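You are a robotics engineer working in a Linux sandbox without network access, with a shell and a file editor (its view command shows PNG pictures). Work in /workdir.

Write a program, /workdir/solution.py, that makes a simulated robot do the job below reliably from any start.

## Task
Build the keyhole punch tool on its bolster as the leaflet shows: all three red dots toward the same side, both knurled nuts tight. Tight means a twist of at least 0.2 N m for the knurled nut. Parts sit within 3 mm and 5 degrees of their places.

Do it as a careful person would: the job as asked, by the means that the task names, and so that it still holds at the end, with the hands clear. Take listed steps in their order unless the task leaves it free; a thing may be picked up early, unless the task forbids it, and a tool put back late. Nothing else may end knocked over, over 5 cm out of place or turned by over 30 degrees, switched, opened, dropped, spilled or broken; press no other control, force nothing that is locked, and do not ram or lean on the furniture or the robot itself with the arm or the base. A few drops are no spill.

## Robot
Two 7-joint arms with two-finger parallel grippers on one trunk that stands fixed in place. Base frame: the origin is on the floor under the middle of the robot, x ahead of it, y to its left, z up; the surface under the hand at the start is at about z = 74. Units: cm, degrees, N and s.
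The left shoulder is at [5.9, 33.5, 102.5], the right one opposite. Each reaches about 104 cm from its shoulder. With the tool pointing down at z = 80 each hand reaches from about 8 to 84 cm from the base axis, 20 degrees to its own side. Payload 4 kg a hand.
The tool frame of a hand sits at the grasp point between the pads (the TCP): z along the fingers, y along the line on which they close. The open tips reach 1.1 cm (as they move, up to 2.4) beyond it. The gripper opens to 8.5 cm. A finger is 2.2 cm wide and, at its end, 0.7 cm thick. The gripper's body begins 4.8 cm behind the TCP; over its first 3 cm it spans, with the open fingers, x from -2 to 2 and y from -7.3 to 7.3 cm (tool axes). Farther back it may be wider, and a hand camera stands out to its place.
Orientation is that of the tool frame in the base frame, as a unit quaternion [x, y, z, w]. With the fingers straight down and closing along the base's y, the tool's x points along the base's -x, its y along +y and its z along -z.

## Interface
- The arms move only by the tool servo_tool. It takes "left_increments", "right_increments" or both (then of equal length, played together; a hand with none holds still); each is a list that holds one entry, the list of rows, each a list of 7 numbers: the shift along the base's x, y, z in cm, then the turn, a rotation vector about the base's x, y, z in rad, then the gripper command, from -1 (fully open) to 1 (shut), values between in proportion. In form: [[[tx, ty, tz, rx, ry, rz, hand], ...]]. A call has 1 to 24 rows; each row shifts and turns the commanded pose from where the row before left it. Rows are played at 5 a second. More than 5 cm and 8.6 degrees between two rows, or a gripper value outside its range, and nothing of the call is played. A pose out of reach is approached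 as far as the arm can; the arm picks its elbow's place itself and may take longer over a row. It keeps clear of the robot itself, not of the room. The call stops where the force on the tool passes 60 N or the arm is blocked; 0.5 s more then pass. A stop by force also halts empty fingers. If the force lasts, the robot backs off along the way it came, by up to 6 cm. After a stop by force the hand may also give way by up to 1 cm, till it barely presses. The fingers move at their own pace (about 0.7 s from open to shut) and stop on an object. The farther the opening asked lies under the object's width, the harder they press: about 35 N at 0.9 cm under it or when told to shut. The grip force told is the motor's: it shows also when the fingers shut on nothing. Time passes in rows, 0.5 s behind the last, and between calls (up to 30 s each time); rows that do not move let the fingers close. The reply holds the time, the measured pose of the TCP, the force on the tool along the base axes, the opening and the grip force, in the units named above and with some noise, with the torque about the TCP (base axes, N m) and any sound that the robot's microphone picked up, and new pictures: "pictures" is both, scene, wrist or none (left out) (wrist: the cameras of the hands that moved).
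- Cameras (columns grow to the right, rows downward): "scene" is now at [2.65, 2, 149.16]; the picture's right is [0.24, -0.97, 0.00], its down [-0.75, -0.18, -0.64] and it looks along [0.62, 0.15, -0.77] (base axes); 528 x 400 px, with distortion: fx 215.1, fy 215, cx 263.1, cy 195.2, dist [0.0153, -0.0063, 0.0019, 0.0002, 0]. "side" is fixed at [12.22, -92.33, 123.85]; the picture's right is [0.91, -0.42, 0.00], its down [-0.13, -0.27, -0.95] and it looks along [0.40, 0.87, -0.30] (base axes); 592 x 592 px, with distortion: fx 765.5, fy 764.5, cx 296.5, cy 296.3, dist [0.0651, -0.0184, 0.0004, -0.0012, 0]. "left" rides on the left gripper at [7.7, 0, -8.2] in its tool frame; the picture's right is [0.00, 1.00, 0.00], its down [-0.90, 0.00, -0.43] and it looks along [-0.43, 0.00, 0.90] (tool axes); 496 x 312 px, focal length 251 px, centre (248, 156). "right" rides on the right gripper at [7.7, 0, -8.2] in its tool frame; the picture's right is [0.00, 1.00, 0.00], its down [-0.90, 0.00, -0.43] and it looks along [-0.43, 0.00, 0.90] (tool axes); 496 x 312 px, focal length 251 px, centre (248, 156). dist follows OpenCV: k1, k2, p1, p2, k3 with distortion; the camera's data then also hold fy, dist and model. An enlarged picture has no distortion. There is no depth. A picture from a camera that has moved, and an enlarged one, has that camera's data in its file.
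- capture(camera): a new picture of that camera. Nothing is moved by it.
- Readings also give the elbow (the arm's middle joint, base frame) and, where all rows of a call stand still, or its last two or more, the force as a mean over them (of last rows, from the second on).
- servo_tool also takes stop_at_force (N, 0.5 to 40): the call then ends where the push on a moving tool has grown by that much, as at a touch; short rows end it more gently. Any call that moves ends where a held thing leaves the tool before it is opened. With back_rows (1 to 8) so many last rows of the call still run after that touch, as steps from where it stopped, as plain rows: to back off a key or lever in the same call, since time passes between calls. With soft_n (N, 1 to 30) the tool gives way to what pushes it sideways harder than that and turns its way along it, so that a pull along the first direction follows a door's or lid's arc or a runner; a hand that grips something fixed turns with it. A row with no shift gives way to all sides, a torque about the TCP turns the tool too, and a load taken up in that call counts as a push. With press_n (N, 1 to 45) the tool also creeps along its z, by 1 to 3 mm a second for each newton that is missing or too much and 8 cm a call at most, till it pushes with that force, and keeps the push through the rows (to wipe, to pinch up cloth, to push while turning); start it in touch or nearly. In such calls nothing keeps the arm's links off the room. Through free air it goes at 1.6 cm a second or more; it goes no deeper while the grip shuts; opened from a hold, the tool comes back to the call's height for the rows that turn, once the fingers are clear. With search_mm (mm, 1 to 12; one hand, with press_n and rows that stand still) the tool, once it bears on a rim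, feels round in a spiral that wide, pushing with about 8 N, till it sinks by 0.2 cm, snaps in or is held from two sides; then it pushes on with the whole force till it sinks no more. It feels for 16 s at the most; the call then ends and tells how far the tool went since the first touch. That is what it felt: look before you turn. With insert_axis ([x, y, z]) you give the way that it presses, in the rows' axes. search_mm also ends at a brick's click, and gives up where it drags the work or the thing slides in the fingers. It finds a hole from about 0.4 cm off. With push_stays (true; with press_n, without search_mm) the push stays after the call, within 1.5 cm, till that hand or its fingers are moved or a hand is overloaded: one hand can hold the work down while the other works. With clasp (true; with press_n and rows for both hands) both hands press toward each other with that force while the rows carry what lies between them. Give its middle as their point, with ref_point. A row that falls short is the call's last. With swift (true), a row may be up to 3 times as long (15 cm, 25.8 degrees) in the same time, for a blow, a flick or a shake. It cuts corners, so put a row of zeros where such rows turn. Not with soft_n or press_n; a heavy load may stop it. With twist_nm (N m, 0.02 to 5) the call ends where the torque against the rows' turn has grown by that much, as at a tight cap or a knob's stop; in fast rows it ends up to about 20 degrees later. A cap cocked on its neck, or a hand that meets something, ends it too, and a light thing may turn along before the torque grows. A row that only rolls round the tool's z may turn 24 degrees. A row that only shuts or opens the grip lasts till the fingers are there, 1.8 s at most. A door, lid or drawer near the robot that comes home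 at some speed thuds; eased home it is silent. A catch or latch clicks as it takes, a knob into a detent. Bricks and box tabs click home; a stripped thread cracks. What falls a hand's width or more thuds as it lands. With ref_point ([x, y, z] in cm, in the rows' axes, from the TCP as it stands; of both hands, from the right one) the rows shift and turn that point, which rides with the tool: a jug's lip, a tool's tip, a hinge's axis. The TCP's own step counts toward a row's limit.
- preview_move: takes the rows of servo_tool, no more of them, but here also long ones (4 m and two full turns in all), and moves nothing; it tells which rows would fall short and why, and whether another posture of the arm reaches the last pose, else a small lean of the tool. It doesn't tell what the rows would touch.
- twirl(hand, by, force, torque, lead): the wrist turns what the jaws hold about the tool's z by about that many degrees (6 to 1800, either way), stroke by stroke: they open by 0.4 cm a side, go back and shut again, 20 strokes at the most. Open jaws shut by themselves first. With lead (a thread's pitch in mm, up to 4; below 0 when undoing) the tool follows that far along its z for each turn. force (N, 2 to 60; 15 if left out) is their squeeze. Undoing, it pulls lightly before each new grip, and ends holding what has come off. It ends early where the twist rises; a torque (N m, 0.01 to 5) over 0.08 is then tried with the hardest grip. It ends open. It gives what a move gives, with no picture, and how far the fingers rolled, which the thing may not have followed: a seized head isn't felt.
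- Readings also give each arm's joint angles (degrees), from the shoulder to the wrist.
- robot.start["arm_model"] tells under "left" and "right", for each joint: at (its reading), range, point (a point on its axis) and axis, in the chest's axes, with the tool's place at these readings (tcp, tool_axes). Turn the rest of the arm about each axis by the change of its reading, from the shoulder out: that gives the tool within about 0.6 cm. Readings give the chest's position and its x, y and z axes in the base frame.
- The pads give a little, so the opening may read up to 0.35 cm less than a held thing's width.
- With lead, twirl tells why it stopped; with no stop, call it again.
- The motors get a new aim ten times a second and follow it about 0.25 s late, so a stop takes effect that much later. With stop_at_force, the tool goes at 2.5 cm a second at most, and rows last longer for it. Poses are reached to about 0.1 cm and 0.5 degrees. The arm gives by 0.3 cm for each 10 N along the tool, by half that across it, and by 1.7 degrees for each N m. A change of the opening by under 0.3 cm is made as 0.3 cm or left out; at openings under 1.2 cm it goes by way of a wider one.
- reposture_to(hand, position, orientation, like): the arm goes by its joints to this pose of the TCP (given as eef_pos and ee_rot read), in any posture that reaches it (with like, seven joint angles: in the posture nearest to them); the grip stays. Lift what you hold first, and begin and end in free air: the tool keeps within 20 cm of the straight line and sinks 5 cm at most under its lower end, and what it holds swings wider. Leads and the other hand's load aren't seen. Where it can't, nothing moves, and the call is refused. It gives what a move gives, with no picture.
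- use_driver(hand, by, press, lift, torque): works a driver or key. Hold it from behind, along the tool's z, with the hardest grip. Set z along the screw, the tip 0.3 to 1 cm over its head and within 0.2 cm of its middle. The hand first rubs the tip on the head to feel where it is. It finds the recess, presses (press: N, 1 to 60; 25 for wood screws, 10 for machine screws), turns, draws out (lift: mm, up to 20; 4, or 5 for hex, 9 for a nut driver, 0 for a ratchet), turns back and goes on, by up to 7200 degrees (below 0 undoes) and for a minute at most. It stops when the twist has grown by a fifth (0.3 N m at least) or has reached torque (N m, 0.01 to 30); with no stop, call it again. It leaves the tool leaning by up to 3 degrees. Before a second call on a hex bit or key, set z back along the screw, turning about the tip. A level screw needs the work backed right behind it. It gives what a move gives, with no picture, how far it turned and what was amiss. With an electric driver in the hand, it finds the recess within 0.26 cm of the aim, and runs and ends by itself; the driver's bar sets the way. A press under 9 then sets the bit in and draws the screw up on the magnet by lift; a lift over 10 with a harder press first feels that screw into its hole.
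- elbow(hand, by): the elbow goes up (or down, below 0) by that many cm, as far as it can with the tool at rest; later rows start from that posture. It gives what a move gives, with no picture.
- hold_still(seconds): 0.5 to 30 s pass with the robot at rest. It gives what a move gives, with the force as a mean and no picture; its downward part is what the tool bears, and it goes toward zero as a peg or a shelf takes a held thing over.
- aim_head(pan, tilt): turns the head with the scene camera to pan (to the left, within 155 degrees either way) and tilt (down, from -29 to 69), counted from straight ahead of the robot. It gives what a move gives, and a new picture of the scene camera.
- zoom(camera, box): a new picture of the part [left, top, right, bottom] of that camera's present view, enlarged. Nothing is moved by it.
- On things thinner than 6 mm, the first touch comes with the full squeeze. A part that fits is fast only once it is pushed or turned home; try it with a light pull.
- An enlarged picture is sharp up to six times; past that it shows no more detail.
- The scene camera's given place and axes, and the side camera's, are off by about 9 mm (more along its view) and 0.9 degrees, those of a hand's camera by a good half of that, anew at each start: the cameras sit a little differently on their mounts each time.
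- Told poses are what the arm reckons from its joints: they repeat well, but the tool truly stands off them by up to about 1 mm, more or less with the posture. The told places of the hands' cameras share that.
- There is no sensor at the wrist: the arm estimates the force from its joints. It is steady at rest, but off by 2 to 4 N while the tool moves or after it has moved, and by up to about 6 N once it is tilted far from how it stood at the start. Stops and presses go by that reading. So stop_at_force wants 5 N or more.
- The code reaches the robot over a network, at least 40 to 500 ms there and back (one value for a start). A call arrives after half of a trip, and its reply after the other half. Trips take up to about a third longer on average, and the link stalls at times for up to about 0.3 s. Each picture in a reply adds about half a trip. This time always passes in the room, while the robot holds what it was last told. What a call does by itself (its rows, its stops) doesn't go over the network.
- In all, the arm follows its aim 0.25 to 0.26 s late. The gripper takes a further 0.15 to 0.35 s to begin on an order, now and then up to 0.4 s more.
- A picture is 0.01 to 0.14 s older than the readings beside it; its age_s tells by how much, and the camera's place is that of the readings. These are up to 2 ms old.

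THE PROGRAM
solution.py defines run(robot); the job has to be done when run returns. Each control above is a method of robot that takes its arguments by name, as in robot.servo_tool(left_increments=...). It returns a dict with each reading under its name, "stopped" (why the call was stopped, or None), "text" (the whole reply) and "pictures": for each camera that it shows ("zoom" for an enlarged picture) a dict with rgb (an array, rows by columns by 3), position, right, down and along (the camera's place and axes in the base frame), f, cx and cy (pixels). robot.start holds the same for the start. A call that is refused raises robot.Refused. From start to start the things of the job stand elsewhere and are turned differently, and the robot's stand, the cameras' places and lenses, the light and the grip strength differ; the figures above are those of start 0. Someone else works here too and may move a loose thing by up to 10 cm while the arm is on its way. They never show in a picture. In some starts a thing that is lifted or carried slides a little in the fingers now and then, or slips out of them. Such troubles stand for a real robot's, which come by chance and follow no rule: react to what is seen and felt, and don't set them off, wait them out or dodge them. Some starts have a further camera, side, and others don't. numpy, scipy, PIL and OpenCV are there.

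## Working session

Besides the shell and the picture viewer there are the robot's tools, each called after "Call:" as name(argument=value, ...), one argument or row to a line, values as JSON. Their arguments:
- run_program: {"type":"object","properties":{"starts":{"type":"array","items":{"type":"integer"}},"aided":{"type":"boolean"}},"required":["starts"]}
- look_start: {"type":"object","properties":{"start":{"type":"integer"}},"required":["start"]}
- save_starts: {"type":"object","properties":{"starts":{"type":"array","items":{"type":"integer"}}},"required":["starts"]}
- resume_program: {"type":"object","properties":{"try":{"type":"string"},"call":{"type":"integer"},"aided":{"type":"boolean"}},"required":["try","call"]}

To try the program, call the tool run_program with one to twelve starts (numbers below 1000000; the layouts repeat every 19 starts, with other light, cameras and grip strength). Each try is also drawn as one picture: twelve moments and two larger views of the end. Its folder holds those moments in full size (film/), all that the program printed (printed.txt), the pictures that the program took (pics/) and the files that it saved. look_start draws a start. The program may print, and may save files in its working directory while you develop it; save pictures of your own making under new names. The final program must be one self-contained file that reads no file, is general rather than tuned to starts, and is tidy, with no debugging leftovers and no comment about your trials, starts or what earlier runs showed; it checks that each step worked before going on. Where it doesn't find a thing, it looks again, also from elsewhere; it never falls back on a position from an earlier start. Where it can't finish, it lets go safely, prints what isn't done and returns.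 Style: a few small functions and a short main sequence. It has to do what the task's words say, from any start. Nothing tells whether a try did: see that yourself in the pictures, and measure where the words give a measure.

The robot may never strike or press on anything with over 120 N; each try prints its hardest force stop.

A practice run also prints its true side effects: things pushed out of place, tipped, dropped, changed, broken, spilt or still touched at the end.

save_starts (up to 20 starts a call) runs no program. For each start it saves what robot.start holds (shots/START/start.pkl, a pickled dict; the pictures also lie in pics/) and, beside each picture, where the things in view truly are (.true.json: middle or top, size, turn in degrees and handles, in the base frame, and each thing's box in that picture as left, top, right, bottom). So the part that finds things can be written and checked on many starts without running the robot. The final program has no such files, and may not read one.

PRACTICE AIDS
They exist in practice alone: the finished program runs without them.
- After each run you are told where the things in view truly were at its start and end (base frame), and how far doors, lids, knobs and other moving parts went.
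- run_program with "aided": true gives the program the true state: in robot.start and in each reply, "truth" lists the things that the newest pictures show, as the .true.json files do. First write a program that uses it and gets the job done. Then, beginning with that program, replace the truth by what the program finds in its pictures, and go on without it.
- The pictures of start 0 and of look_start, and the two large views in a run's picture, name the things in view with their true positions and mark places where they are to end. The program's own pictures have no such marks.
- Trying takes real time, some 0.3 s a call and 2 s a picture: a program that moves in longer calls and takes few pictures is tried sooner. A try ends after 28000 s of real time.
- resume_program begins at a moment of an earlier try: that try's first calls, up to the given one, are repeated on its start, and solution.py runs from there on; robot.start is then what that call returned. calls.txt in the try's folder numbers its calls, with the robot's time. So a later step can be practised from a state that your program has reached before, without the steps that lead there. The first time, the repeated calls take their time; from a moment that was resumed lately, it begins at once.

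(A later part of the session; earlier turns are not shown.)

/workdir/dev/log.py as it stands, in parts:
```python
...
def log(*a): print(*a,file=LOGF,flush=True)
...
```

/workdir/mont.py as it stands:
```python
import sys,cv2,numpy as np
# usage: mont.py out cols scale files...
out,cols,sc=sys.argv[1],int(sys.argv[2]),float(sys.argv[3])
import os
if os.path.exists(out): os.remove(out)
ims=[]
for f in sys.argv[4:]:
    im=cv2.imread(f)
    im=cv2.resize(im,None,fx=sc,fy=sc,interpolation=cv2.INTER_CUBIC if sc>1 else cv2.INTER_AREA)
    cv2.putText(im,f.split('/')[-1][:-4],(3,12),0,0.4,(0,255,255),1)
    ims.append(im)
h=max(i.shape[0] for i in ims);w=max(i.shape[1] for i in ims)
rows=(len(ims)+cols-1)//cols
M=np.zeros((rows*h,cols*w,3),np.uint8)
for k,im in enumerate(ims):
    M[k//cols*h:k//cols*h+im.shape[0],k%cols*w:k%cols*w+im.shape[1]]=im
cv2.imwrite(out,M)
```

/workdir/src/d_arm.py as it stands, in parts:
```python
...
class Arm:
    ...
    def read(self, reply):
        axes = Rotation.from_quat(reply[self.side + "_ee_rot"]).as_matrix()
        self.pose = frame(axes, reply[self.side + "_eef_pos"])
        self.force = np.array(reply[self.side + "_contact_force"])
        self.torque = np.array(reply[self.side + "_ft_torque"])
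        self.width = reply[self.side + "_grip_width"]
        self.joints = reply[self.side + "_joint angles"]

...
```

Call:
run_program(
  starts=[0,1,3,4,7,8,9,11,13,16,17,18],
)

```text
start 0: the program ran to its end; ended at 1218 s after 437 calls; force stops 0; side effects: none; picture: runs/012_start0/film.png
truly, at the start (base frame, cm): keyhole die middle [58.3, -13.9, 77.9], turned -91.0 degrees; keyhole punch middle [61.1, 14.3, 76.5], turned -141.0 degrees; stripper plate middle [63.6, 43.4, 74.4], turned -82.0 degrees; punch plate middle [75.8, 41.9, 75.9], turned -86.0 degrees; shank plate middle [81.4, 22.4, 75.9], turned -113.0 degrees; guide pillar middle [72.9, -2.6, 79.0], turned -91.0 degrees; round die middle [58.5, -2.3, 77.9], turned -91.0 degrees; stock guide middle [51.4, 37.0, 74.5], turned 137.0 degrees; die spring middle [65.7, -2.4, 78.3], turned -91.0 degrees; round punch middle [79.7, -16.1, 76.5], turned -83.0 degrees; guide pillar middle [72.8, -8.4, 79.0], turned -91.0 degrees; round die middle [58.4, -8.1, 77.9], turned -91.0 degrees; stock guide middle [51.1, 14.4, 74.5], turned 11.0 degrees; die spring middle [65.6, -8.2, 78.3], turned -91.0 degrees; round punch middle [85.5, 11.2, 76.5], turned -31.0 degrees; knurled nut middle [58.2, -19.7, 77.4], turned -91.0 degrees
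truly, at the end (base frame, cm): keyhole die middle [68.0, 14.5, 76.5], turned -90.0 degrees; keyhole punch middle [67.9, 14.4, 80.9], turned -90.0 degrees; stripper plate middle [68.0, 14.5, 78.3], turned 90.0 degrees; punch plate middle [67.9, 14.4, 83.6], turned 90.0 degrees; shank plate middle [81.4, 22.4, 75.9], turned -113.0 degrees; guide pillar middle [67.9, 22.6, 79.1], turned -78.0 degrees; round die middle [68.0, 17.7, 76.5], turned -150.0 degrees; stock guide middle [68.0, 19.7, 77.3], turned 90.0 degrees; die spring middle [67.9, 22.6, 80.2], turned -72.0 degrees; round punch middle [67.9, 17.6, 80.9], turned -26.0 degrees; guide pillar middle [68.0, 6.2, 79.1], turned -78.0 degrees; round die middle [68.0, 11.3, 76.5], turned -150.0 degrees; stock guide middle [68.0, 9.3, 77.3], turned 90.0 degrees; die spring middle [68.0, 6.2, 80.2], turned -86.0 degrees; round punch middle [87.7, 10.5, 74.6], turned -79.0 degrees; knurled nut middle [58.2, -19.7, 77.4], turned -91.0 degrees
Stopped, as no round punch is to be seen. Not done: round punch, shank plate, knurled nut, knurled nut, tightening the nuts.

start 1: the program ran to its end; ended at 1637 s after 463 calls; force stops 0; side effects: none; picture: runs/012_start1/film.png
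truly, at the start (base frame, cm): keyhole die middle [59.3, -25.2, 77.9], turned -90.0 degrees; keyhole punch middle [48.0, -28.7, 76.5], turned 175.0 degrees; stripper plate middle [41.4, 14.5, 74.4], turned -25.0 degrees; punch plate middle [60.5, 29.5, 75.9], turned -78.0 degrees; shank plate middle [71.4, 25.0, 75.9], turned 69.0 degrees; guide pillar middle [73.7, -13.6, 79.0], turned -90.0 degrees; round die middle [59.3, -13.6, 77.9], turned -90.0 degrees; stock guide middle [48.8, -3.2, 74.5], turned -82.0 degrees; die spring middle [66.5, -13.6, 78.3], turned -90.0 degrees; round punch middle [86.5, -30.7, 76.5], turned 90.0 degrees; guide pillar middle [73.7, -19.4, 79.0], turned -90.0 degrees; round die middle [59.3, -19.4, 77.9], turned -90.0 degrees; stock guide middle [77.6, 5.5, 74.5], turned 92.0 degrees; die spring middle [66.5, -19.4, 78.3], turned -90.0 degrees; round punch middle [52.6, -12.7, 76.5], turned 153.0 degrees; knurled nut middle [59.3, -31.0, 77.4], turned -90.0 degrees
truly, at the end (base frame, cm): keyhole die middle [63.0, 4.5, 76.5], turned -90.0 degrees; keyhole punch middle [63.0, 4.5, 80.9], turned -92.0 degrees; stripper plate middle [63.0, 4.5, 78.3], turned -90.0 degrees; punch plate middle [63.0, 4.5, 83.6], turned -92.0 degrees; shank plate middle [63.0, 4.6, 85.3], turned 88.0 degrees; guide pillar middle [63.1, 12.7, 79.1], turned -56.0 degrees; round die middle [63.0, 7.7, 76.5], turned -15.0 degrees; stock guide middle [63.0, -0.7, 77.3], turned -90.0 degrees; die spring middle [63.1, 12.7, 80.2], turned -61.0 degrees; round punch middle [50.7, 6.0, 74.6], turned -106.0 degrees; guide pillar middle [62.9, -3.7, 79.1], turned -79.0 degrees; round die middle [63.0, 1.3, 76.5], turned -15.0 degrees; stock guide middle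 [63.0, 9.7, 77.3], turned 90.0 degrees; die spring middle [62.9, -3.6, 80.2], turned -74.0 degrees; round punch middle [63.1, 7.7, 80.9], turned 122.0 degrees; knurled nut middle [62.8, -0.7, 84.8], turned -66.0 degrees

start 3: the program did not end by itself; ended at 97 s after 46 calls; force stops 0; side effects: none; picture: runs/012_start3/film.png
truly, at the start (base frame, cm): keyhole die middle [51.6, -25.3, 77.9], turned -100.0 degrees; keyhole punch middle [38.6, -13.1, 76.5], turned -12.0 degrees; stripper plate middle [34.9, 28.7, 74.4], turned 33.0 degrees; punch plate middle [58.2, 27.7, 75.9], turned -88.0 degrees; shank plate middle [74.4, 27.1, 75.9], turned 130.0 degrees; guide pillar middle [67.9, -16.4, 79.0], turned -100.0 degrees; round die middle [53.7, -13.8, 77.9], turned -100.0 degrees; stock guide middle [75.9, -11.6, 74.5], turned -12.0 degrees; die spring middle [60.8, -15.1, 78.3], turned -100.0 degrees; round punch middle [44.6, -4.1, 76.5], turned -138.0 degrees; guide pillar middle [66.8, -22.1, 79.0], turned -100.0 degrees; round die middle [52.7, -19.5, 77.9], turned -100.0 degrees; stock guide middle [71.0, 9.9, 74.5], turned 72.0 degrees; die spring middle [59.7, -20.8, 78.3], turned -100.0 degrees; round punch middle [81.2, -29.7, 76.5], turned 60.0 degrees; knurled nut middle [50.6, -31.0, 77.4], turned -100.0 degrees
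truly, at the end (base frame, cm): keyhole die middle [51.6, -25.3, 77.9], turned -100.0 degrees; keyhole punch middle [38.6, -13.1, 76.5], turned -12.0 degrees; stripper plate middle [34.9, 28.7, 74.4], turned 33.0 degrees; punch plate middle [58.2, 27.7, 75.9], turned -88.0 degrees; shank plate middle [74.4, 27.1, 75.9], turned 130.0 degrees; guide pillar middle [67.9, -16.4, 79.0], turned -100.0 degrees; round die middle [53.7, -13.8, 77.9], turned -100.0 degrees; stock guide middle [75.9, -11.6, 74.5], turned -12.0 degrees; die spring middle [60.8, -15.1, 78.3], turned -100.0 degrees; round punch middle [44.6, -4.1, 76.5], turned -138.0 degrees; guide pillar middle [66.8, -22.1, 79.0], turned -100.0 degrees; round die middle [52.7, -19.5, 77.9], turned -100.0 degrees; stock guide middle [71.0, 9.9, 74.5], turned 72.0 degrees; die spring middle [59.7, -20.8, 78.3], turned -100.0 degrees; round punch middle [81.2, -29.7, 76.5], turned 60.0 degrees; knurled nut middle [50.6, -31.0, 77.4], turned -100.0 degrees

start 4: the program ran to its end; ended at 916 s after 382 calls; force stops 0; side effects: none; picture: runs/012_start4/film.png
truly, at the start (base frame, cm): keyhole die middle [54.9, -20.6, 77.9], turned -97.0 degrees; keyhole punch middle [83.8, -14.2, 76.5], turned -116.0 degrees; stripper plate middle [47.0, 33.0, 74.4], turned 121.0 degrees; punch plate middle [61.8, 32.6, 75.9], turned 105.0 degrees; shank plate middle [75.9, 44.7, 75.9], turned -97.0 degrees; guide pillar middle [70.5, -10.8, 79.0], turned -97.0 degrees; round die middle [56.2, -9.1, 77.9], turned -97.0 degrees; stock guide middle [73.6, 28.5, 74.5], turned 144.0 degrees; die spring middle [63.4, -9.9, 78.3], turned -97.0 degrees; round punch middle [42.8, -2.5, 76.5], turned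 -18.0 degrees; guide pillar middle [69.9, -16.5, 79.0], turned -97.0 degrees; round die middle [55.6, -14.9, 77.9], turned -97.0 degrees; stock guide middle [70.5, 9.2, 74.5], turned -45.0 degrees; die spring middle [62.7, -15.7, 78.3], turned -97.0 degrees; round punch middle [38.7, -12.7, 76.5], turned 119.0 degrees; knurled nut middle [54.2, -26.4, 77.4], turned -97.0 degrees
truly, at the end (base frame, cm): keyhole die middle [58.0, 9.5, 76.5], turned 90.0 degrees; keyhole punch middle [57.9, 9.5, 80.9], turned 89.0 degrees; stripper plate middle [58.0, 9.5, 78.3], turned 90.0 degrees; punch plate middle [57.9, 9.5, 83.6], turned 89.0 degrees; shank plate middle [57.9, 9.5, 85.3], turned -90.0 degrees; guide pillar middle [58.0, 17.7, 79.1], turned -76.0 degrees; round die middle [58.0, 12.7, 76.5], turned -150.0 degrees; stock guide middle [58.0, 14.7, 77.3], turned 90.0 degrees; die spring middle [58.1, 17.7, 80.2], turned -75.0 degrees; round punch middle [58.0, 12.7, 80.9], turned -48.0 degrees; guide pillar middle [57.9, 1.3, 79.1], turned -78.0 degrees; round die middle [58.0, 6.3, 76.5], turned -30.0 degrees; stock guide middle [58.0, 4.3, 77.3], turned -90.0 degrees; die spring middle [57.9, 1.3, 80.2], turned -95.0 degrees; round punch middle [57.9, 6.3, 80.9], turned 102.0 degrees; knurled nut middle [57.8, 4.3, 85.0], turned -75.0 degrees
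Stopped, as the arm was held up on its way. Not done: tightening the nuts.

start 7: the program ran to its end; ended at 909 s after 362 calls; force stops 0; side effects: none; picture: runs/012_start7/film.png
truly, at the start (base frame, cm): keyhole die middle [50.8, -21.8, 77.9], turned -90.0 degrees; keyhole punch middle [79.4, -1.7, 76.5], turned 80.0 degrees; stripper plate middle [51.7, 12.1, 74.4], turned 88.0 degrees; punch plate middle [45.5, 37.6, 75.9], turned 12.0 degrees; shank plate middle [63.8, 34.9, 75.9], turned -64.0 degrees; guide pillar middle [65.3, -10.4, 79.0], turned -90.0 degrees; round die middle [50.9, -10.2, 77.9], turned -90.0 degrees; stock guide middle [73.9, 3.7, 74.5], turned -175.0 degrees; die spring middle [58.1, -10.3, 78.3], turned -90.0 degrees; round punch middle [83.5, -32.4, 76.5], turned 137.0 degrees; guide pillar middle [65.2, -16.2, 79.0], turned -90.0 degrees; round die middle [50.8, -16.0, 77.9], turned -90.0 degrees; stock guide middle [44.9, -1.8, 74.5], turned 74.0 degrees; die spring middle [58.0, -16.1, 78.3], turned -90.0 degrees; round punch middle [79.8, -5.5, 76.5], turned 180.0 degrees; knurled nut middle [50.7, -27.6, 77.4], turned -90.0 degrees
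truly, at the end (base frame, cm): keyhole die middle [63.0, 9.5, 76.5], turned -90.0 degrees; keyhole punch middle [63.1, 9.5, 80.9], turned -90.0 degrees; stripper plate middle [63.0, 9.5, 78.3], turned 90.0 degrees; punch plate middle [63.1, 9.5, 83.6], turned -90.0 degrees; shank plate middle [63.8, 34.9, 75.9], turned -64.0 degrees; guide pillar middle [63.1, 17.7, 79.1], turned -79.0 degrees; round die middle [63.0, 12.7, 76.5], turned -135.0 degrees; stock guide middle [63.0, 14.8, 77.3], turned -90.0 degrees; die spring middle [63.1, 17.8, 80.2], turned -60.0 degrees; round punch middle [85.9, -32.3, 74.6], turned 100.0 degrees; guide pillar middle [63.0, 1.3, 79.1], turned -79.0 degrees; round die middle [63.0, 6.3, 76.5], turned -135.0 degrees; stock guide middle [63.0, 4.4, 77.3], turned 90.0 degrees; die spring middle [63.1, 1.3, 80.2], turned -76.0 degrees; round punch middle [63.1, 12.7, 80.9], turned -120.0 degrees; knurled nut middle [50.7, -27.6, 77.4], turned -90.0 degrees
Stopped, as no round punch is to be seen. Not done: round punch, shank plate, knurled nut, knurled nut, tightening the nuts.

start 8: the program ran to its end; ended at 177 s after 92 calls; force stops 0; side effects: none; picture: runs/012_start8/film.png
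truly, at the start (base frame, cm): keyhole die middle [58.4, -15.8, 77.9], turned -88.0 degrees; keyhole punch middle [43.0, 6.3, 76.5], turned -95.0 degrees; stripper plate middle [53.3, 44.4, 74.4], turned -7.0 degrees; punch plate middle [72.2, 16.8, 75.9], turned 100.0 degrees; shank plate middle [77.1, 41.0, 75.9], turned -9.0 degrees; guide pillar middle [72.4, -3.8, 79.0], turned -88.0 degrees; round die middle [58.0, -4.2, 77.9], turned -88.0 degrees; stock guide middle [43.2, 16.6, 74.5], turned -124.0 degrees; die spring middle [65.2, -4.0, 78.3], turned -88.0 degrees; round punch middle [49.7, -15.2, 76.5], turned 9.0 degrees; guide pillar middle [72.6, -9.6, 79.0], turned -88.0 degrees; round die middle [58.2, -10.0, 77.9], turned -88.0 degrees; stock guide middle [78.5, 18.1, 74.5], turned 1.0 degrees; die spring middle [65.4, -9.8, 78.3], turned -88.0 degrees; round punch middle [49.7, 8.3, 76.5], turned -172.0 degrees; knurled nut middle [58.5, -21.6, 77.4], turned -88.0 degrees
truly, at the end (base frame, cm): keyhole die middle [58.5, -6.6, 78.1], turned -85.0 degrees; keyhole punch middle [43.0, 6.3, 76.5], turned -95.0 degrees; stripper plate middle [53.3, 44.4, 74.4], turned -7.0 degrees; punch plate middle [72.2, 16.8, 75.9], turned 100.0 degrees; shank plate middle [77.1, 41.0, 75.9], turned -9.0 degrees; guide pillar middle [72.4, -3.8, 79.0], turned -88.0 degrees; round die middle [57.8, -3.5, 77.9], turned -88.0 degrees; stock guide middle [43.2, 16.6, 74.5], turned -124.0 degrees; die spring middle [65.2, -4.0, 78.3], turned -88.0 degrees; round punch middle [49.7, -15.2, 76.5], turned 9.0 degrees; guide pillar middle [72.6, -9.6, 79.0], turned -88.0 degrees; round die middle [58.2, -10.0, 77.9], turned -88.0 degrees; stock guide middle [78.5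, 18.1, 74.5], turned 1.0 degrees; die spring middle [65.4, -9.8, 78.3], turned -88.0 degrees; round punch middle [49.7, 8.3, 76.5], turned -172.0 degrees; knurled nut middle [58.5, -21.6, 77.4], turned -88.0 degrees
Stopped, as no keyhole die is to be seen. Not done: keyhole die, round die, round die, stock guide, stock guide, guide pillar, guide pillar, stripper plate, die spring, die spring, punch plate, keyhole punch, round punch, round punch, shank plate, knurled nut, knurled nut, tightening the nuts.

start 9: the program ran to its end; ended at 190 s after 95 calls; force stops 0; side effects: none; picture: runs/012_start9/film.png
truly, at the start (base frame, cm): keyhole die middle [58.9, -25.7, 77.9], turned -88.0 degrees; keyhole punch middle [42.0, -24.9, 76.5], turned 84.0 degrees; stripper plate middle [36.4, 24.4, 74.4], turned 48.0 degrees; punch plate middle [53.2, 32.9, 75.9], turned -63.0 degrees; shank plate middle [77.3, 38.6, 75.9], turned -149.0 degrees; guide pillar middle [73.0, -13.8, 79.0], turned -88.0 degrees; round die middle [58.6, -14.1, 77.9], turned -88.0 degrees; stock guide middle [66.9, 7.3, 74.5], turned 165.0 degrees; die spring middle [65.8, -13.9, 78.3], turned -88.0 degrees; round punch middle [69.6, -34.8, 76.5], turned 78.0 degrees; guide pillar middle [73.2, -19.6, 79.0], turned -88.0 degrees; round die middle [58.8, -19.9, 77.9], turned -88.0 degrees; stock guide middle [73.1, -1.9, 74.5], turned -18.0 degrees; die spring middle [66.0, -19.7, 78.3], turned -88.0 degrees; round punch middle [78.6, 0.3, 76.5], turned -29.0 degrees; knurled nut middle [59.1, -31.5, 77.4], turned -88.0 degrees
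truly, at the end (base frame, cm): keyhole die middle [58.0, 4.5, 77.1], turned -90.0 degrees; keyhole punch middle [42.0, -24.9, 76.5], turned 84.0 degrees; stripper plate middle [36.4, 24.4, 74.4], turned 48.0 degrees; punch plate middle [53.2, 32.9, 75.9], turned -63.0 degrees; shank plate middle [77.3, 38.6, 75.9], turned -149.0 degrees; guide pillar middle [73.0, -13.8, 79.0], turned -88.0 degrees; round die middle [58.6, -14.1, 77.9], turned -88.0 degrees; stock guide middle [66.9, 7.3, 74.5], turned 165.0 degrees; die spring middle [65.8, -13.9, 78.3], turned -88.0 degrees; round punch middle [69.6, -34.8, 76.5], turned 78.0 degrees; guide pillar middle [73.2, -19.6, 79.0], turned -88.0 degrees; round die middle [58.8, -19.9, 77.9], turned -88.0 degrees; stock guide middle [73.1, -1.9, 74.5], turned -18.0 degrees; die spring middle [66.0, -19.7, 78.3], turned -88.0 degrees; round punch middle [78.6, 0.3, 76.5], turned -29.0 degrees; knurled nut middle [59.1, -31.5, 77.4], turned -88.0 degrees
Stopped, as no keyhole die is to be seen. Not done: keyhole die, round die, round die, stock guide, stock guide, guide pillar, guide pillar, stripper plate, die spring, die spring, punch plate, keyhole punch, round punch, round punch, shank plate, knurled nut, knurled nut, tightening the nuts.

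start 11: the program ran to its end; ended at 860 s after 393 calls; force stops 0; side effects: none; picture: runs/012_start11/film.png
truly, at the start (base frame, cm): keyhole die middle [56.2, -32.8, 77.9], turned -88.0 degrees; keyhole punch middle [81.4, 2.6, 76.5], turned 154.0 degrees; stripper plate middle [43.4, 14.9, 74.4], turned -142.0 degrees; punch plate middle [74.2, 27.7, 75.9], turned -116.0 degrees; shank plate middle [60.8, 21.3, 75.9], turned -67.0 degrees; guide pillar middle [70.2, -20.7, 79.0], turned -88.0 degrees; round die middle [55.8, -21.2, 77.9], turned -88.0 degrees; stock guide middle [80.7, -17.4, 74.5], turned 146.0 degrees; die spring middle [63.0, -20.9, 78.3], turned -88.0 degrees; round punch middle [46.3, -24.9, 76.5], turned 93.0 degrees; guide pillar middle [70.4, -26.5, 79.0], turned -88.0 degrees; round die middle [56.0, -27.0, 77.9], turned -88.0 degrees; stock guide middle [73.6, -2.6, 74.5], turned -23.0 degrees; die spring middle [63.2, -26.7, 78.3], turned -88.0 degrees; round punch middle [82.2, -2.5, 76.5], turned 10.0 degrees; knurled nut middle [56.4, -38.6, 77.4], turned -88.0 degrees
truly, at the end (base frame, cm): keyhole die middle [63.0, -0.5, 76.5], turned -90.0 degrees; keyhole punch middle [62.9, -0.6, 80.9], turned -91.0 degrees; stripper plate middle [63.0, -0.5, 78.3], turned -90.0 degrees; punch plate middle [62.8, -0.6, 83.6], turned 89.0 degrees; shank plate middle [62.9, -0.7, 85.6], turned -91.0 degrees; guide pillar middle [63.0, 7.7, 79.1], turned -79.0 degrees; round die middle [63.0, 2.7, 76.5], turned -15.0 degrees; stock guide middle [63.0, -5.7, 77.3], turned 90.0 degrees; die spring middle [63.0, 7.6, 80.2], turned -75.0 degrees; round punch middle [62.8, -3.8, 80.9], turned 153.0 degrees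; guide pillar middle [62.9, -8.7, 79.1], turned -56.0 degrees; round die middle [63.0, -3.7, 76.5], turned -8.0 degrees; stock guide middle [63.0, 4.7, 77.4], turned -90.0 degrees; die spring middle [62.9, -8.8, 80.2], turned -60.0 degrees; round punch middle [63.7, 4.5, 83.3], turned -30.0 degrees; knurled nut middle [64.2, -5.2, 84.7], turned -44.0 degrees
Stopped, as no knurled nut is to be seen. Not done: knurled nut, tightening the nuts.

start 13: the program ran to its end; ended at 909 s after 374 calls; force stops 0; side effects: none; picture: runs/012_start13/film.png
truly, at the start (base frame, cm): keyhole die middle [59.3, -35.2, 77.9], turned -90.0 degrees; keyhole punch middle [63.1, -46.0, 76.5], turned -83.0 degrees; stripper plate middle [38.7, 11.3, 74.4], turned -125.0 degrees; punch plate middle [67.2, 32.1, 75.9], turned -102.0 degrees; shank plate middle [74.0, 5.2, 75.9], turned 94.0 degrees; guide pillar middle [73.7, -23.6, 79.0], turned -90.0 degrees; round die middle [59.3, -23.6, 77.9], turned -90.0 degrees; stock guide middle [53.3, -7.7, 74.5], turned 7.0 degrees; die spring middle [66.5, -23.6, 78.3], turned -90.0 degrees; round punch middle [88.6, -43.0, 76.5], turned 45.0 degrees; guide pillar middle [73.7, -29.4, 79.0], turned -90.0 degrees; round die middle [59.3, -29.4, 77.9], turned -90.0 degrees; stock guide middle [78.0, -12.4, 74.5], turned -138.0 degrees; die spring middle [66.5, -29.4, 78.3], turned -90.0 degrees; round punch middle [51.3, -18.8, 76.5], turned 91.0 degrees; knurled nut middle [59.3, -41.0, 77.4], turned -90.0 degrees
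truly, at the end (base frame, cm): keyhole die middle [63.0, -5.5, 76.5], turned -90.0 degrees; keyhole punch middle [62.8, -5.4, 80.9], turned -91.0 degrees; stripper plate middle [63.0, -5.4, 78.3], turned -90.0 degrees; punch plate middle [62.8, -5.4, 83.6], turned 90.0 degrees; shank plate middle [74.0, 5.2, 75.9], turned 94.0 degrees; guide pillar middle [62.9, 2.8, 79.1], turned -79.0 degrees; round die middle [63.0, -2.3, 76.5], turned -15.0 degrees; stock guide middle [63.0, -0.3, 77.3], turned 90.0 degrees; die spring middle [62.9, 2.8, 80.2], turned -75.0 degrees; round punch middle [85.9, -42.9, 74.6], turned 86.0 degrees; guide pillar middle [62.9, -13.6, 79.1], turned -79.0 degrees; round die middle [63.0, -8.7, 76.5], turned 0.0 degrees; stock guide middle [63.0, -10.6, 77.3], turned -90.0 degrees; die spring middle [62.9, -13.6, 80.2], turned -70.0 degrees; round punch middle [62.8, -2.2, 80.9], turned 152.0 degrees; knurled nut middle [59.3, -41.0, 77.4], turned -90.0 degrees
Stopped, as no round punch is to be seen. Not done: round punch, shank plate, knurled nut, knurled nut, tightening the nuts.

start 16: the program ran to its end; ended at 1030 s after 410 calls; force stops 0; side effects: none; picture: runs/012_start16/film.png
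truly, at the start (base frame, cm): keyhole die middle [50.7, -19.0, 77.9], turned -93.0 degrees; keyhole punch middle [73.6, -19.6, 76.5], turned -123.0 degrees; stripper plate middle [49.2, 37.4, 74.4], turned -106.0 degrees; punch plate middle [72.1, 42.5, 75.9], turned -20.0 degrees; shank plate middle [70.7, 21.1, 75.9], turned 80.0 degrees; guide pillar middle [65.7, -8.1, 79.0], turned -93.0 degrees; round die middle [51.3, -7.4, 77.9], turned -93.0 degrees; stock guide middle [43.8, 19.1, 74.5], turned 77.0 degrees; die spring middle [58.5, -7.8, 78.3], turned -93.0 degrees; round punch middle [43.4, -3.4, 76.5], turned 59.0 degrees; guide pillar middle [65.4, -13.9, 79.0], turned -93.0 degrees; round die middle [51.0, -13.2, 77.9], turned -93.0 degrees; stock guide middle [46.6, 10.5, 74.5], turned -33.0 degrees; die spring middle [58.2, -13.6, 78.3], turned -93.0 degrees; round punch middle [48.6, -34.6, 76.5], turned 98.0 degrees; knurled nut middle [50.4, -24.8, 77.4], turned -93.0 degrees
truly, at the end (base frame, cm): keyhole die middle [58.0, 9.5, 76.5], turned -90.0 degrees; keyhole punch middle [58.0, 9.6, 80.9], turned -90.0 degrees; stripper plate middle [58.0, 9.5, 78.3], turned 90.0 degrees; punch plate middle [58.0, 9.6, 83.6], turned -90.0 degrees; shank plate middle [58.0, 9.5, 85.3], turned 90.0 degrees; guide pillar middle [58.0, 17.7, 79.1], turned -77.0 degrees; round die middle [58.0, 12.7, 76.5], turned -138.0 degrees; stock guide middle [58.0, 14.7, 77.3], turned 90.0 degrees; die spring middle [58.1, 17.7, 80.2], turned -75.0 degrees; round punch middle [58.0, 12.8, 80.9], turned 29.0 degrees; guide pillar middle [58.0, 1.3, 79.1], turned -77.0 degrees; round die middle [58.0, 6.3, 76.5], turned -31.0 degrees; stock guide middle [58.0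, 4.3, 77.3], turned -90.0 degrees; die spring middle [58.0, 1.4, 80.2], turned -90.0 degrees; round punch middle [58.0, 6.4, 80.9], turned 174.0 degrees; knurled nut middle [58.0, 4.4, 85.4], turned -75.0 degrees
Stopped, as the arm was held up on its way. Not done: tightening the nuts.

start 17: the program ran to its end; ended at 905 s after 354 calls; force stops 0; side effects: none; picture: runs/012_start17/film.png
truly, at the start (base frame, cm): keyhole die middle [60.1, -25.3, 77.9], turned -86.0 degrees; keyhole punch middle [34.3, -26.7, 76.5], turned -15.0 degrees; stripper plate middle [47.0, 41.6, 74.4], turned -94.0 degrees; punch plate middle [59.4, 32.9, 75.9], turned -94.0 degrees; shank plate middle [70.8, 26.0, 75.9], turned -75.0 degrees; guide pillar middle [73.7, -12.8, 79.0], turned -86.0 degrees; round die middle [59.4, -13.7, 77.9], turned -86.0 degrees; stock guide middle [45.6, 18.6, 74.5], turned 166.0 degrees; die spring middle [66.5, -13.3, 78.3], turned -86.0 degrees; round punch middle [40.3, -20.9, 76.5], turned -170.0 degrees; guide pillar middle [74.1, -18.6, 79.0], turned -86.0 degrees; round die middle [59.7, -19.5, 77.9], turned -86.0 degrees; stock guide middle [73.6, 2.5, 74.5], turned 90.0 degrees; die spring middle [66.9, -19.1, 78.3], turned -86.0 degrees; round punch middle [58.2, -3.9, 76.9], turned -152.0 degrees; knurled nut middle [60.4, -31.1, 77.4], turned -86.0 degrees
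truly, at the end (base frame, cm): keyhole die middle [58.0, 4.5, 76.5], turned -90.0 degrees; keyhole punch middle [57.9, 4.5, 80.9], turned -91.0 degrees; stripper plate middle [58.0, 4.5, 78.3], turned 90.0 degrees; punch plate middle [57.9, 4.5, 83.6], turned 89.0 degrees; shank plate middle [57.9, 4.4, 85.3], turned -91.0 degrees; guide pillar middle [58.0, 12.7, 79.1], turned -58.0 degrees; round die middle [58.0, 7.7, 76.5], turned -15.0 degrees; stock guide middle [58.0, 9.7, 77.3], turned 90.0 degrees; die spring middle [58.1, 12.7, 80.2], turned -60.0 degrees; round punch middle [57.9, 7.7, 80.9], turned 175.0 degrees; guide pillar middle [57.9, -3.7, 79.1], turned -77.0 degrees; round die middle [58.0, 1.3, 76.5], turned -15.0 degrees; stock guide middle [58.0, -0.7, 77.3], turned 90.0 degrees; die spring middle [57.9, -3.7, 80.2], turned -75.0 degrees; round punch middle [57.9, 1.3, 80.9], turned -108.0 degrees; knurled nut middle [57.8, -0.7, 85.0], turned -61.0 degrees
Stopped, as the arm was held up on its way. Not done: tightening the nuts.

start 18: the program did not end by itself; ended at 94 s after 46 calls; force stops 0; side effects: none; picture: runs/012_start18/film.png
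truly, at the start (base frame, cm): keyhole die middle [52.0, -25.3, 77.9], turned -89.0 degrees; keyhole punch middle [46.9, -30.3, 76.5], turned 59.0 degrees; stripper plate middle [39.0, 5.8, 74.4], turned -81.0 degrees; punch plate middle [41.3, 27.0, 75.9], turned -1.0 degrees; shank plate middle [68.0, 42.6, 75.9], turned 38.0 degrees; guide pillar middle [66.2, -13.4, 79.0], turned -89.0 degrees; round die middle [51.8, -13.7, 77.9], turned -89.0 degrees; stock guide middle [75.5, -6.0, 74.5], turned 87.0 degrees; die spring middle [59.0, -13.6, 78.3], turned -89.0 degrees; round punch middle [77.7, -2.0, 76.5], turned 53.0 degrees; guide pillar middle [66.3, -19.2, 79.0], turned -89.0 degrees; round die middle [51.9, -19.5, 77.9], turned -89.0 degrees; stock guide middle [70.4, 1.8, 74.5], turned -36.0 degrees; die spring middle [59.1, -19.4, 78.3], turned -89.0 degrees; round punch middle [73.9, -9.8, 76.5], turned -60.0 degrees; knurled nut middle [52.1, -31.1, 77.4], turned -89.0 degrees
truly, at the end (base frame, cm): keyhole die middle [52.0, -25.3, 77.9], turned -89.0 degrees; keyhole punch middle [46.9, -30.3, 76.5], turned 59.0 degrees; stripper plate middle [39.0, 5.8, 74.4], turned -81.0 degrees; punch plate middle [41.3, 27.0, 75.9], turned -1.0 degrees; shank plate middle [68.0, 42.6, 75.9], turned 38.0 degrees; guide pillar middle [66.2, -13.4, 79.0], turned -89.0 degrees; round die middle [51.8, -13.7, 77.9], turned -89.0 degrees; stock guide middle [75.5, -6.0, 74.5], turned 87.0 degrees; die spring middle [59.0, -13.6, 78.3], turned -89.0 degrees; round punch middle [77.7, -2.0, 76.5], turned 53.0 degrees; guide pillar middle [66.3, -19.2, 79.0], turned -89.0 degrees; round die middle [51.9, -19.5, 77.9], turned -89.0 degrees; stock guide middle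 [70.4, 1.8, 74.5], turned -36.0 degrees; die spring middle [59.1, -19.4, 78.3], turned -89.0 degrees; round punch middle [73.9, -9.8, 76.5], turned -60.0 degrees; knurled nut middle [52.1, -31.1, 77.4], turned -89.0 degrees
```

```bash
cd /workdir
cat runs/012_start3/printed.txt | tail -3; tail -2 runs/012_start3/log.txt; cat /sys/fs/cgroup/memory.events /sys/fs/cgroup/memory.max 2>/dev/null; dmesg 2>/dev/null | grep -i -E 'oom|killed' | tail -3 | cut -c1-200; grep -H TROUBLE runs/012_*/log.txt | sed 's/runs.012_//; s/.log.txt:TROUBLE//' | uniq -c; grep -h calib runs/012_start{4,0}/log.txt
```

```text
found guide pillar [ 67.96 -16.28  74.3 ] -100 0.89
found guide pillar [ 66.94 -22.05  74.3 ] -100 0.81
      1 start0 the stripper plate slipped out of the fingers
      1 start0 the round punch does not go into its place
      1 start0 the round punch is not where it was seen
      1 start0 the round punch does not go into its place
      1 start0 the round punch is not where it was seen
      6 start0 no round punch is to be seen
      2 start1 the shank plate does not go into its place
      1 start11 the round die is not where it was seen
      1 start11 the knurled nut does not sit in its place
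      2 start11 the knurled nut is not where it was seen
      3 start11 no knurled nut is to be seen
      1 start13 the stripper plate slipped out of the fingers
      1 start13 the round punch slipped out of the fingers
      1 start13 the round punch does not go into its place
      1 start13 the round punch is not where it was seen
      2 start13 no round punch is to be seen
      1 start13 the round punch is not where it was seen
      1 start13 no round punch is to be seen
      2 start16 the round die slipped out of the fingers
      2 start16 the stripper plate slipped out of the fingers
      1 start16 the die spring slipped out of the fingers
      1 start16 the arm was held up on its way
      1 start17 the round die slipped out of the fingers
      1 start17 the arm was held up on its way
      1 start4 the stock guide slipped out of the fingers
      1 start4 the keyhole punch slipped out of the fingers
      1 start4 the arm was held up on its way
      1 start7 the round punch does not go into its place
      5 start7 no round punch is to be seen
      1 start8 the keyhole die slipped out of the fingers
      5 start8 no keyhole die is to be seen
      1 start9 the keyhole die slipped out of the fingers
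      5 start9 no keyhole die is to be seen
calib left 5 [ 0.38 -0.49  0.22 -0.14  0.03  0.42 -1.2   1.78  0.    0.    0.    0.34] [58.04  9.5  74.  ] -90.0996855458616
calib right 5 [-0.35  0.52 -0.16 -0.42  0.2   0.22 -0.01  0.06 -0.    0.   -0.    0.09] [58.1   9.51 74.  ] 89.99021238523245
calib left 5 [ 0.06 -0.2  -0.5  -0.03  0.05  0.74  0.92  0.69 -0.    0.    0.    0.2 ] [68.08 14.61 74.  ] -90.02037836488374
calib right 5 [ 0.22 -0.15 -0.47  0.02 -0.24 -0.12  0.1  -0.07 -0.   -0.   -0.    0.08] [68.   14.52 74.  ] -89.93738941284762
```

```bash
cd /workdir; cat > ctx.sh <<'E'
#!/bin/bash
# ctx.sh dir pattern before after [max]
grep -v '^   \[v' $1/log.txt | sed -E "s/ T\[[^]]*\]//; s/\{'stop_at_force': ([0-9]+)\}/saf/; s/ \((left|right) hand\)//; s/, 'insert_axis': \[0, 0, -1\]//; s/stopped in row/row/; s/the (left|right) tool went since the first touch/went/; s/it sank and bears again, or is held from two sides/SANK/; s/ servo / /; s/  +/ /g" | grep -m${5:-1} -B$3 -A$4 -E "$2" | cut -c1-200
E
chmod +x ctx.sh; grep -h -E 'left the tool' runs/012_*/log.txt | sed -E 's/ F\[.*\] w/ w/; s/\((left|right) hand\): the held thing left the tool//' | cut -c1-150; ./ctx.sh runs/012_start8 slipped 5 0;  ./ctx.sh runs/012_start9 slipped 9 0; ./ctx.sh runs/012_start16 'held up' 4 2; grep -h '^nut' runs/012_*/log.txt | cut -c1-70
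```

```text
  #156 t383 servo l24  p[63.65, 43.46, 85.6] w4.19 stopped in row 4 
  #155 t366 servo r18  p[50.73, 2.89, 85.99] w4.2 heard: thud | stopped in row 9 
  #251 t570 servo r8  p[51.3, -18.87, 83.52] w0.52 stopped in row 5 
  #61 t175 servo l8  p[51.43, -7.32, 84.23] w1.22 stopped in row 7 
  #94 t243 servo r8  p[51.09, -13.24, 84.05] w1.19 stopped in row 6 
  #192 t459 servo l24  p[53.44, 24.08, 87.44] w4.21 heard: thud | stopped in row 17 
  #209 t487 servo l8  p[52.97, 25.95, 79.65] w4.21 stopped in row 7 
  #258 t587 servo r8  p[58.26, -13.56, 83.64] w1.76 stopped in row 6 
  #78 t202 servo r8  p[59.27, -13.69, 84.15] w1.2 stopped in row 7 
  #100 t234 servo l18  p[68.69, 7.32, 84.02] w0.12 stopped in row 5 
  #259 t549 servo r8  p[68.96, -22.21, 84.0] w1.76 stopped in row 5 
  #52 t138 servo r19  p[58.19, 2.08, 85.53] w1.57 stopped in row 9 
  #53 t144 servo r6 {'stop_at_force': 10} p[58.06, 4.53, 81.24] w1.56 stopped in row 5 
 #50 t134 r3 p[58.35, -15.8, 80.86] F[-1.1, -0.7, 1.9] w2.6 
 #51 t136 r8 p[58.33, -15.84, 84.36] F[-0.4, 0.4, -1.7] w2.6 
 #52 t138 r19 p[58.19, 2.08, 85.53] F[0.7, -0.2, 1.9] w1.57 row 9: the held thing left the tool
 #53 t139 r3 p[58.18, 2.09, 85.51] F[1.1, 0.8, 1.1] w2.35 
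 #54 t142 r8 p[58.18, 2.06, 91.57] F[1.7, 1.2, -0.2] w2.35 
TROUBLE the keyhole die slipped out of the fingers
 #48 t135 r3 p[58.91, -25.76, 80.65] F[-1.4, -1.3, 2.5] w2.6 
 #49 t137 r8 p[58.89, -25.67, 84.14] F[0.5, 0.8, -1.6] w2.6 
 #50 t141 r19 p[57.91, 4.43, 82.64] F[-1.4, -1.3, 0.4] w2.6 
held [-0.01 0.02 0. ] [-0.02 -0.09 0.02] 0.77
 slid? [-0.18 0.01 0.16] [-0.02 -1.52 0.04] 0.79
base [ 0.02 -0.03 -0.01 0. 0. -0.01] 0.88
 #53 t144 r6 saf p[58.06, 4.53, 81.24] F[0.8, -0.2, 1.0] w1.56 row 5: the held thing left the tool
 #54 t145 r3 p[58.05, 4.54, 81.23] F[0.8, -0.5, 0.9] w2.35 
 #55 t147 r8 p[58.09, 4.61, 87.24] F[-1.0, -0.2, -1.3] w2.35 
TROUBLE the keyhole die slipped out of the fingers
 #404 t1021 twirl l0 {'by': 538.96, 'lead': 1.0, 'torque': 0.4} p[57.99, 14.83, 86.73] F[-0.7, 0.7, -1.0] w3.74 fingers rolled: 539.0 | strokes: 4
nut [57.98 14.74 84.65] left 1439.0 None
 #405 t1023 l8 p[58.03, 14.88, 91.77] F[0.3, 0.2, -0.5] w3.74 
 #406 t1026 l24 p[57.95, 12.92, 91.92] F[0.7, 0.5, -0.3] w3.49 left hand out of reach, approached as far as the arm can: row 8 (row 8: joint 6, 7 at its end (1 is at the shoulder); short by 0.3 cm and
TROUBLE the arm was held up on its way
 #407 t1028 l24 p[57.76, 13.02, 91.98] F[0.4, 0.0, -0.7] w3.49 left hand out of reach, approached as far as the arm can: row 3 (row 3: joint 6, 7 at its end (1 is at the shoulder); short by 0.6 cm and
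 #408 t1029 l24 p[57.48, 13.15, 92.09] F[0.3, 0.3, -1.4] w3.49 left hand out of reach, approached as far as the arm can: row 3 (row 3: joint 6, 7 at its end (1 is at the shoulder); short by 0.6 cm and
nut [62.98 -0.72 84.65] right 1440.0 None
nut [62.98  9.68 84.65] left 1980.0 None
nut [62.98 -0.72 84.25] right 720.0 None
nut [62.98  9.68 84.2 ] left 234.0 the twist at the wrist rose to the 
nut [62.98 -0.72 84.2 ] right 41.0 the twist at the wrist rose to the 
nut [57.98 14.74 84.65] left 1439.0 None
nut [57.9  -0.74 84.65] right 1440.0 None
nut [58.1   4.31 84.65] left 1440.0 None
```

```bash
cd /workdir; cat > hs.py <<'E'
import re,glob,sys,numpy as np
for f in sorted(glob.glob(f'runs/{sys.argv[1]}_*/log.txt')):
    L=open(f).read().split('\n'); k=''
    for i,l in enumerate(L):
        if l.startswith(('=====','--- ')): k=' '.join(l.split()[1:3]+l.split()[-1:])
        if l.startswith('held'):
            a=np.array(re.findall(r'-?\d+\.?\d*(?:e[-+]\d+)?',l),float); b=np.array(re.findall(r'-?\d+\.?\d*(?:e[-+]\d+)?',L[i+1]),float)
            if abs(a[:3]).max()>.15 or abs(a[3:6]).max()>2 or a[6]<.45 or b[6]>a[6]+.08: print(f.split('/')[1][9:],k,a[[0,2,4,6]],b[[0,2,4,6]],L[i+2].split()[0])
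E
python3 hs.py 012
```

```text
0 stock guide 0 [ 0.    0.   -0.01  0.61] [-0.15  0.39  1.67  0.78] [v018
0 guide pillar 15 [ 0.04  0.01 -0.21  0.63] [-0.08  0.25  0.32  0.73] [v028
0 stripper plate 0 [ 0.04  0.02 -0.42  0.34] [-0.01  0.32 -0.56  0.8 ] [v040
0 round punch 30 [0.07 0.04 0.6  0.59] [-1.25  0.25 -9.83  0.85] [v065
0 round punch 30 [-0.06 -0.02 -0.16  0.33] [  0.24  -1.9  -10.72   0.5 ] [v067
0 round punch 30 [-0.04 -0.03 -0.4   0.25] [ 0.36  1.35 12.37  0.29] [v069
0 round punch 30 [ 0.08  0.01 -0.03  0.19] [0.24 0.66 6.18 0.36] [v071
0 round punch 30 [0.1  0.02 0.2  0.67] [-0.86  0.23 -6.33  0.82] [v075
0 round punch 30 [-0.02 -0.02 -0.17  0.71] [-0.09 -1.   -7.63  0.83] [v077
0 round punch 30 [-0.02 -0.05 -0.57  0.63] [ 0.38 -0.52 -0.09  0.86] [v079
0 round punch 30 [0.08 0.09 0.71 0.78] [0.4  0.67 7.82 0.95] [v081
1 die spring 0 [-0.    0.02  0.36  0.6 ] [-0.06  0.14  0.97  0.72] [v048
1 keyhole punch 7 [0.02 0.01 0.25 0.57] [-0.12  0.29  1.06  0.67] [v058
1 round punch 22 [ 0.02 -0.   -0.23  0.61] [ -1.54   0.15 -12.95   0.7 ] [v068
1 round punch 22 [-0.01 -0.01 -0.07  0.42] [ 0.13 -0.24 -0.39  0.46] [v070
1 shank plate 0 [-0.09 -0.02 -0.9   0.69] [-0.11 -0.05 -2.2   0.77] [v077
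1 shank plate 0 [ 0.1  -0.01  0.72  0.61] [ 0.18 -0.03  3.09  0.74] [v079
1 shank plate 0 [0.05 0.   0.16 0.32] [ 0.43 -0.08  7.1   0.35] [v086
1 shank plate 0 [ 0.01  0.01 -0.15  0.27] [-0.04  0.2   3.39  0.32] [v088
1 shank plate 0 [ 0.01 -0.   -0.06  0.2 ] [-0.32 -0.1  -8.39  0.24] [v090
1 shank plate 0 [ 0.01 -0.01  0.64  0.61] [ 0.1  -0.    3.88  0.76] [v095
1 knurled nut 0 [0.01 0.02 0.46 0.59] [-0.2   0.26 -0.56  0.7 ] [v105
11 die spring 7 [-0.04  0.01 -0.41  0.54] [-0.12  0.16  0.79  0.7 ] [v045
11 round punch 30 [ 0.02 -0.01 -0.12  0.69] [ -1.21  -0.   -10.59   0.85] [v065
11 shank plate 0 [-0.01  0.01 -0.23  0.3 ] [-0.35 -0.09 -9.3   0.44] [v077
11 shank plate 0 [-0.1  -0.01 -0.45  0.45] [-0.25  0.32  0.07  0.59] [v079
11 knurled nut 0 [-0.01  0.   -0.26  0.61] [-0.27  0.24 -2.61  0.73] [v089
13 round die 0 [0.07 0.01 0.54 0.59] [-0.07  0.29 -0.23  0.71] [v008
13 round punch 0 [-0.03  0.   -0.28  0.59] [-0.31  0.55  0.52  0.71] [v067
13 round punch 30 [0.04 0.02 0.3  0.56] [-0.73  0.26 -4.93  0.84] [v072
13 round punch 30 [-0.06 -0.01 -0.25  0.74] [-0.64 -0.29 -7.6   0.91] [v074
13 round punch 30 [0.02 0.   0.03 0.24] [ 2.17  1.07 15.93  0.54] [v076
13 round punch 30 [0.08 0.02 0.17 0.24] [ -1.02  -0.52 -15.65   0.31] [v078
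16 die spring 0 [-0.07  0.02 -0.02  0.57] [-0.13  0.11  0.82  0.7 ] [v051
16 keyhole punch 0 [-0.03  0.01 -0.41  0.49] [-0.14  0.25  0.97  0.63] [v068
16 round punch 0 [-0.04  0.01 -0.27  0.58] [-0.18  0.39  1.33  0.7 ] [v078
16 knurled nut 7 [-0.02  0.02  0.27  0.58] [-0.12  0.16  0.53  0.67] [v088
16 knurled nut 0 [-0.04  0.01  0.13  0.55] [-0.25  0.23 -0.1   0.7 ] [v093
17 aside round 0.0 [-0.04  0.   -0.27  0.65] [-0.28  0.47  0.78  0.76] [v003
17 punch plate 0 [0.06 0.03 0.43 0.67] [-0.05  0.25 -0.15  0.88] [v059
17 keyhole punch 0 [-0.03  0.    0.18  0.66] [-0.12  0.23  0.7   0.77] [v064
17 knurled nut 0 [-0.02  0.01  0.3   0.58] [-0.2   0.22 -0.89  0.68] [v084
17 knurled nut 0 [-0.02  0.01  0.18  0.59] [-0.25  0.27 -1.1   0.68] [v089
4 die spring 0 [0.02 0.02 0.63 0.57] [-0.01  0.1   1.43  0.66] [v045
4 aside keyhole 7.4 [-0.04 -0.02 -0.29  0.69] [-0.63 -0.33 -8.18  0.78] [v060
4 keyhole punch 0 [ 0.07  0.02 -0.45  0.42] [-0.49  0.21 -6.    0.54] [v066
4 round punch 0 [-0.06 -0.   -0.12  0.67] [-0.25  0.34  0.77  0.76] [v071
4 knurled nut 0 [-0.    0.   -0.03  0.55] [-0.31  0.32 -3.6   0.66] [v086
4 knurled nut 8 [0.06 0.02 0.15 0.52] [-0.25  0.35 -3.05  0.64] [v091
7 aside keyhole 10.5 [-0.04  0.01 -0.21  0.57] [ 0.65 -0.42 12.67  0.67] [v058
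7 keyhole punch 15 [0.03 0.01 0.27 0.53] [ -1.36   0.13 -12.44   0.65] [v062
7 keyhole punch 15 [-0.03 -0.01 -0.28  0.64] [ 1.42  0.05 14.63  0.73] [v066
7 round punch 15 [-0.03 -0.01 -0.24  0.64] [ -1.79   0.27 -14.62   0.77] [v076
7 round punch 15 [-0.03 -0.01 -0.09  0.28] [  0.03  -1.55 -11.3    0.62] [v078
7 round punch 15 [0.09 0.02 0.09 0.4 ] [-0.14 -0.24 -4.94  0.41] [v082
```

```bash
cd /workdir
cd runs; python3 ../mont.py ../pics/m.png 4 0.7 012_start7/v075* 012_start7/v076* 012_start7/v061* 012_start7/v062* 012_start0/v064* 012_start0/v065* 012_start11/v065* 012_start11/v067*; cd ..; ./ctx.sh runs/012_start7 '===== round punch 3.2' 0 22
```

```text
===== round punch 3.2 right 5.9 1.5 lean 15
 #283 t667 r23 p[83.26, -32.28, 88.87] F[-1.5, -1.5, 0.5] w8.53 
look1 [ 0.1 -0.06 -0.01] [ 0. -0.01 -0. ] 0.65
 #285 t669 r6 p[83.39, -32.4, 84.82] F[-0.2, -1.5, 1.2] w2.47 
look2 [ 0.03 0. -0. ] [0.03 0.02 0. ] 0.58 [ 83.55 -32.38 73.99]
 #287 t673 r14 saf p[83.36, -32.45, 80.84] F[-1.4, -1.1, 1.8] w2.47 
 #288 t674 r3 p[83.37, -32.45, 80.87] F[-1.2, -1.3, 2.2] w1.48 
 #289 t676 r8 p[83.36, -32.41, 84.38] F[0.1, -2.0, -0.8] w1.48 
 #290 t682 r24 p[63.2, 5.65, 94.43] F[-0.1, -2.5, 1.0] w1.48 
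 #291 t684 r7 p[63.03, 6.13, 91.49] F[-0.3, -1.5, 2.5] w1.48 
held [-0.03 -0.04 -0.01] [ 0.16 -0.24 0.05] 0.64
 slid? [-1.79 0.02 0.27] [ -0.04 -14.62 -0.03] 0.77
base [ 0.15 -0.01 0.01 0. 0. 0.13] 0.88
 #294 t686 r6 saf p[63.16, 5.78, 90.73] F[0.6, -0.1, 1.8] w1.48 
 #295 t688 r17 saf p[63.14, 5.87, 89.22] F[-0.8, 0.3, 1.8] w1.48 row 8: FORCE
 #296 t690 r13 saf p[63.15, 5.86, 89.21] F[-0.3, 0.1, 1.6] w1.48 row 4: FORCE
 #297 t696 r3 {'press_n': 12, 'search_mm': 2} p[63.34, 5.55, 88.65] F[0.1, -1.9, 0.9] w1.48 went: [0.19, -0.3, -0.56] | row 3: SANK
searched [ 0.18 -0.28 2.5 ]
 #298 t700 r3 {'press_n': 12, 'search_mm': 4} p[63.39, 4.72, 87.93] F[-0.4, 0.2, 1.4] w1.48 went: [0.05, -0.85, -0.72] | row 3: SANK
searched [ 0.23 -1.11 1.78]
 #299 t702 r9 p[63.42, 4.74, 92.34] F[-0.8, 0.1, -0.6] w1.48 
 #300 t706 r13 p[63.0, 5.78, 92.28] F[-0.2, -0.3, 1.7] w1.48 
held [-0.03 0.04 -0.01] [-0.08 -0.09 -0.07] 0.28
```

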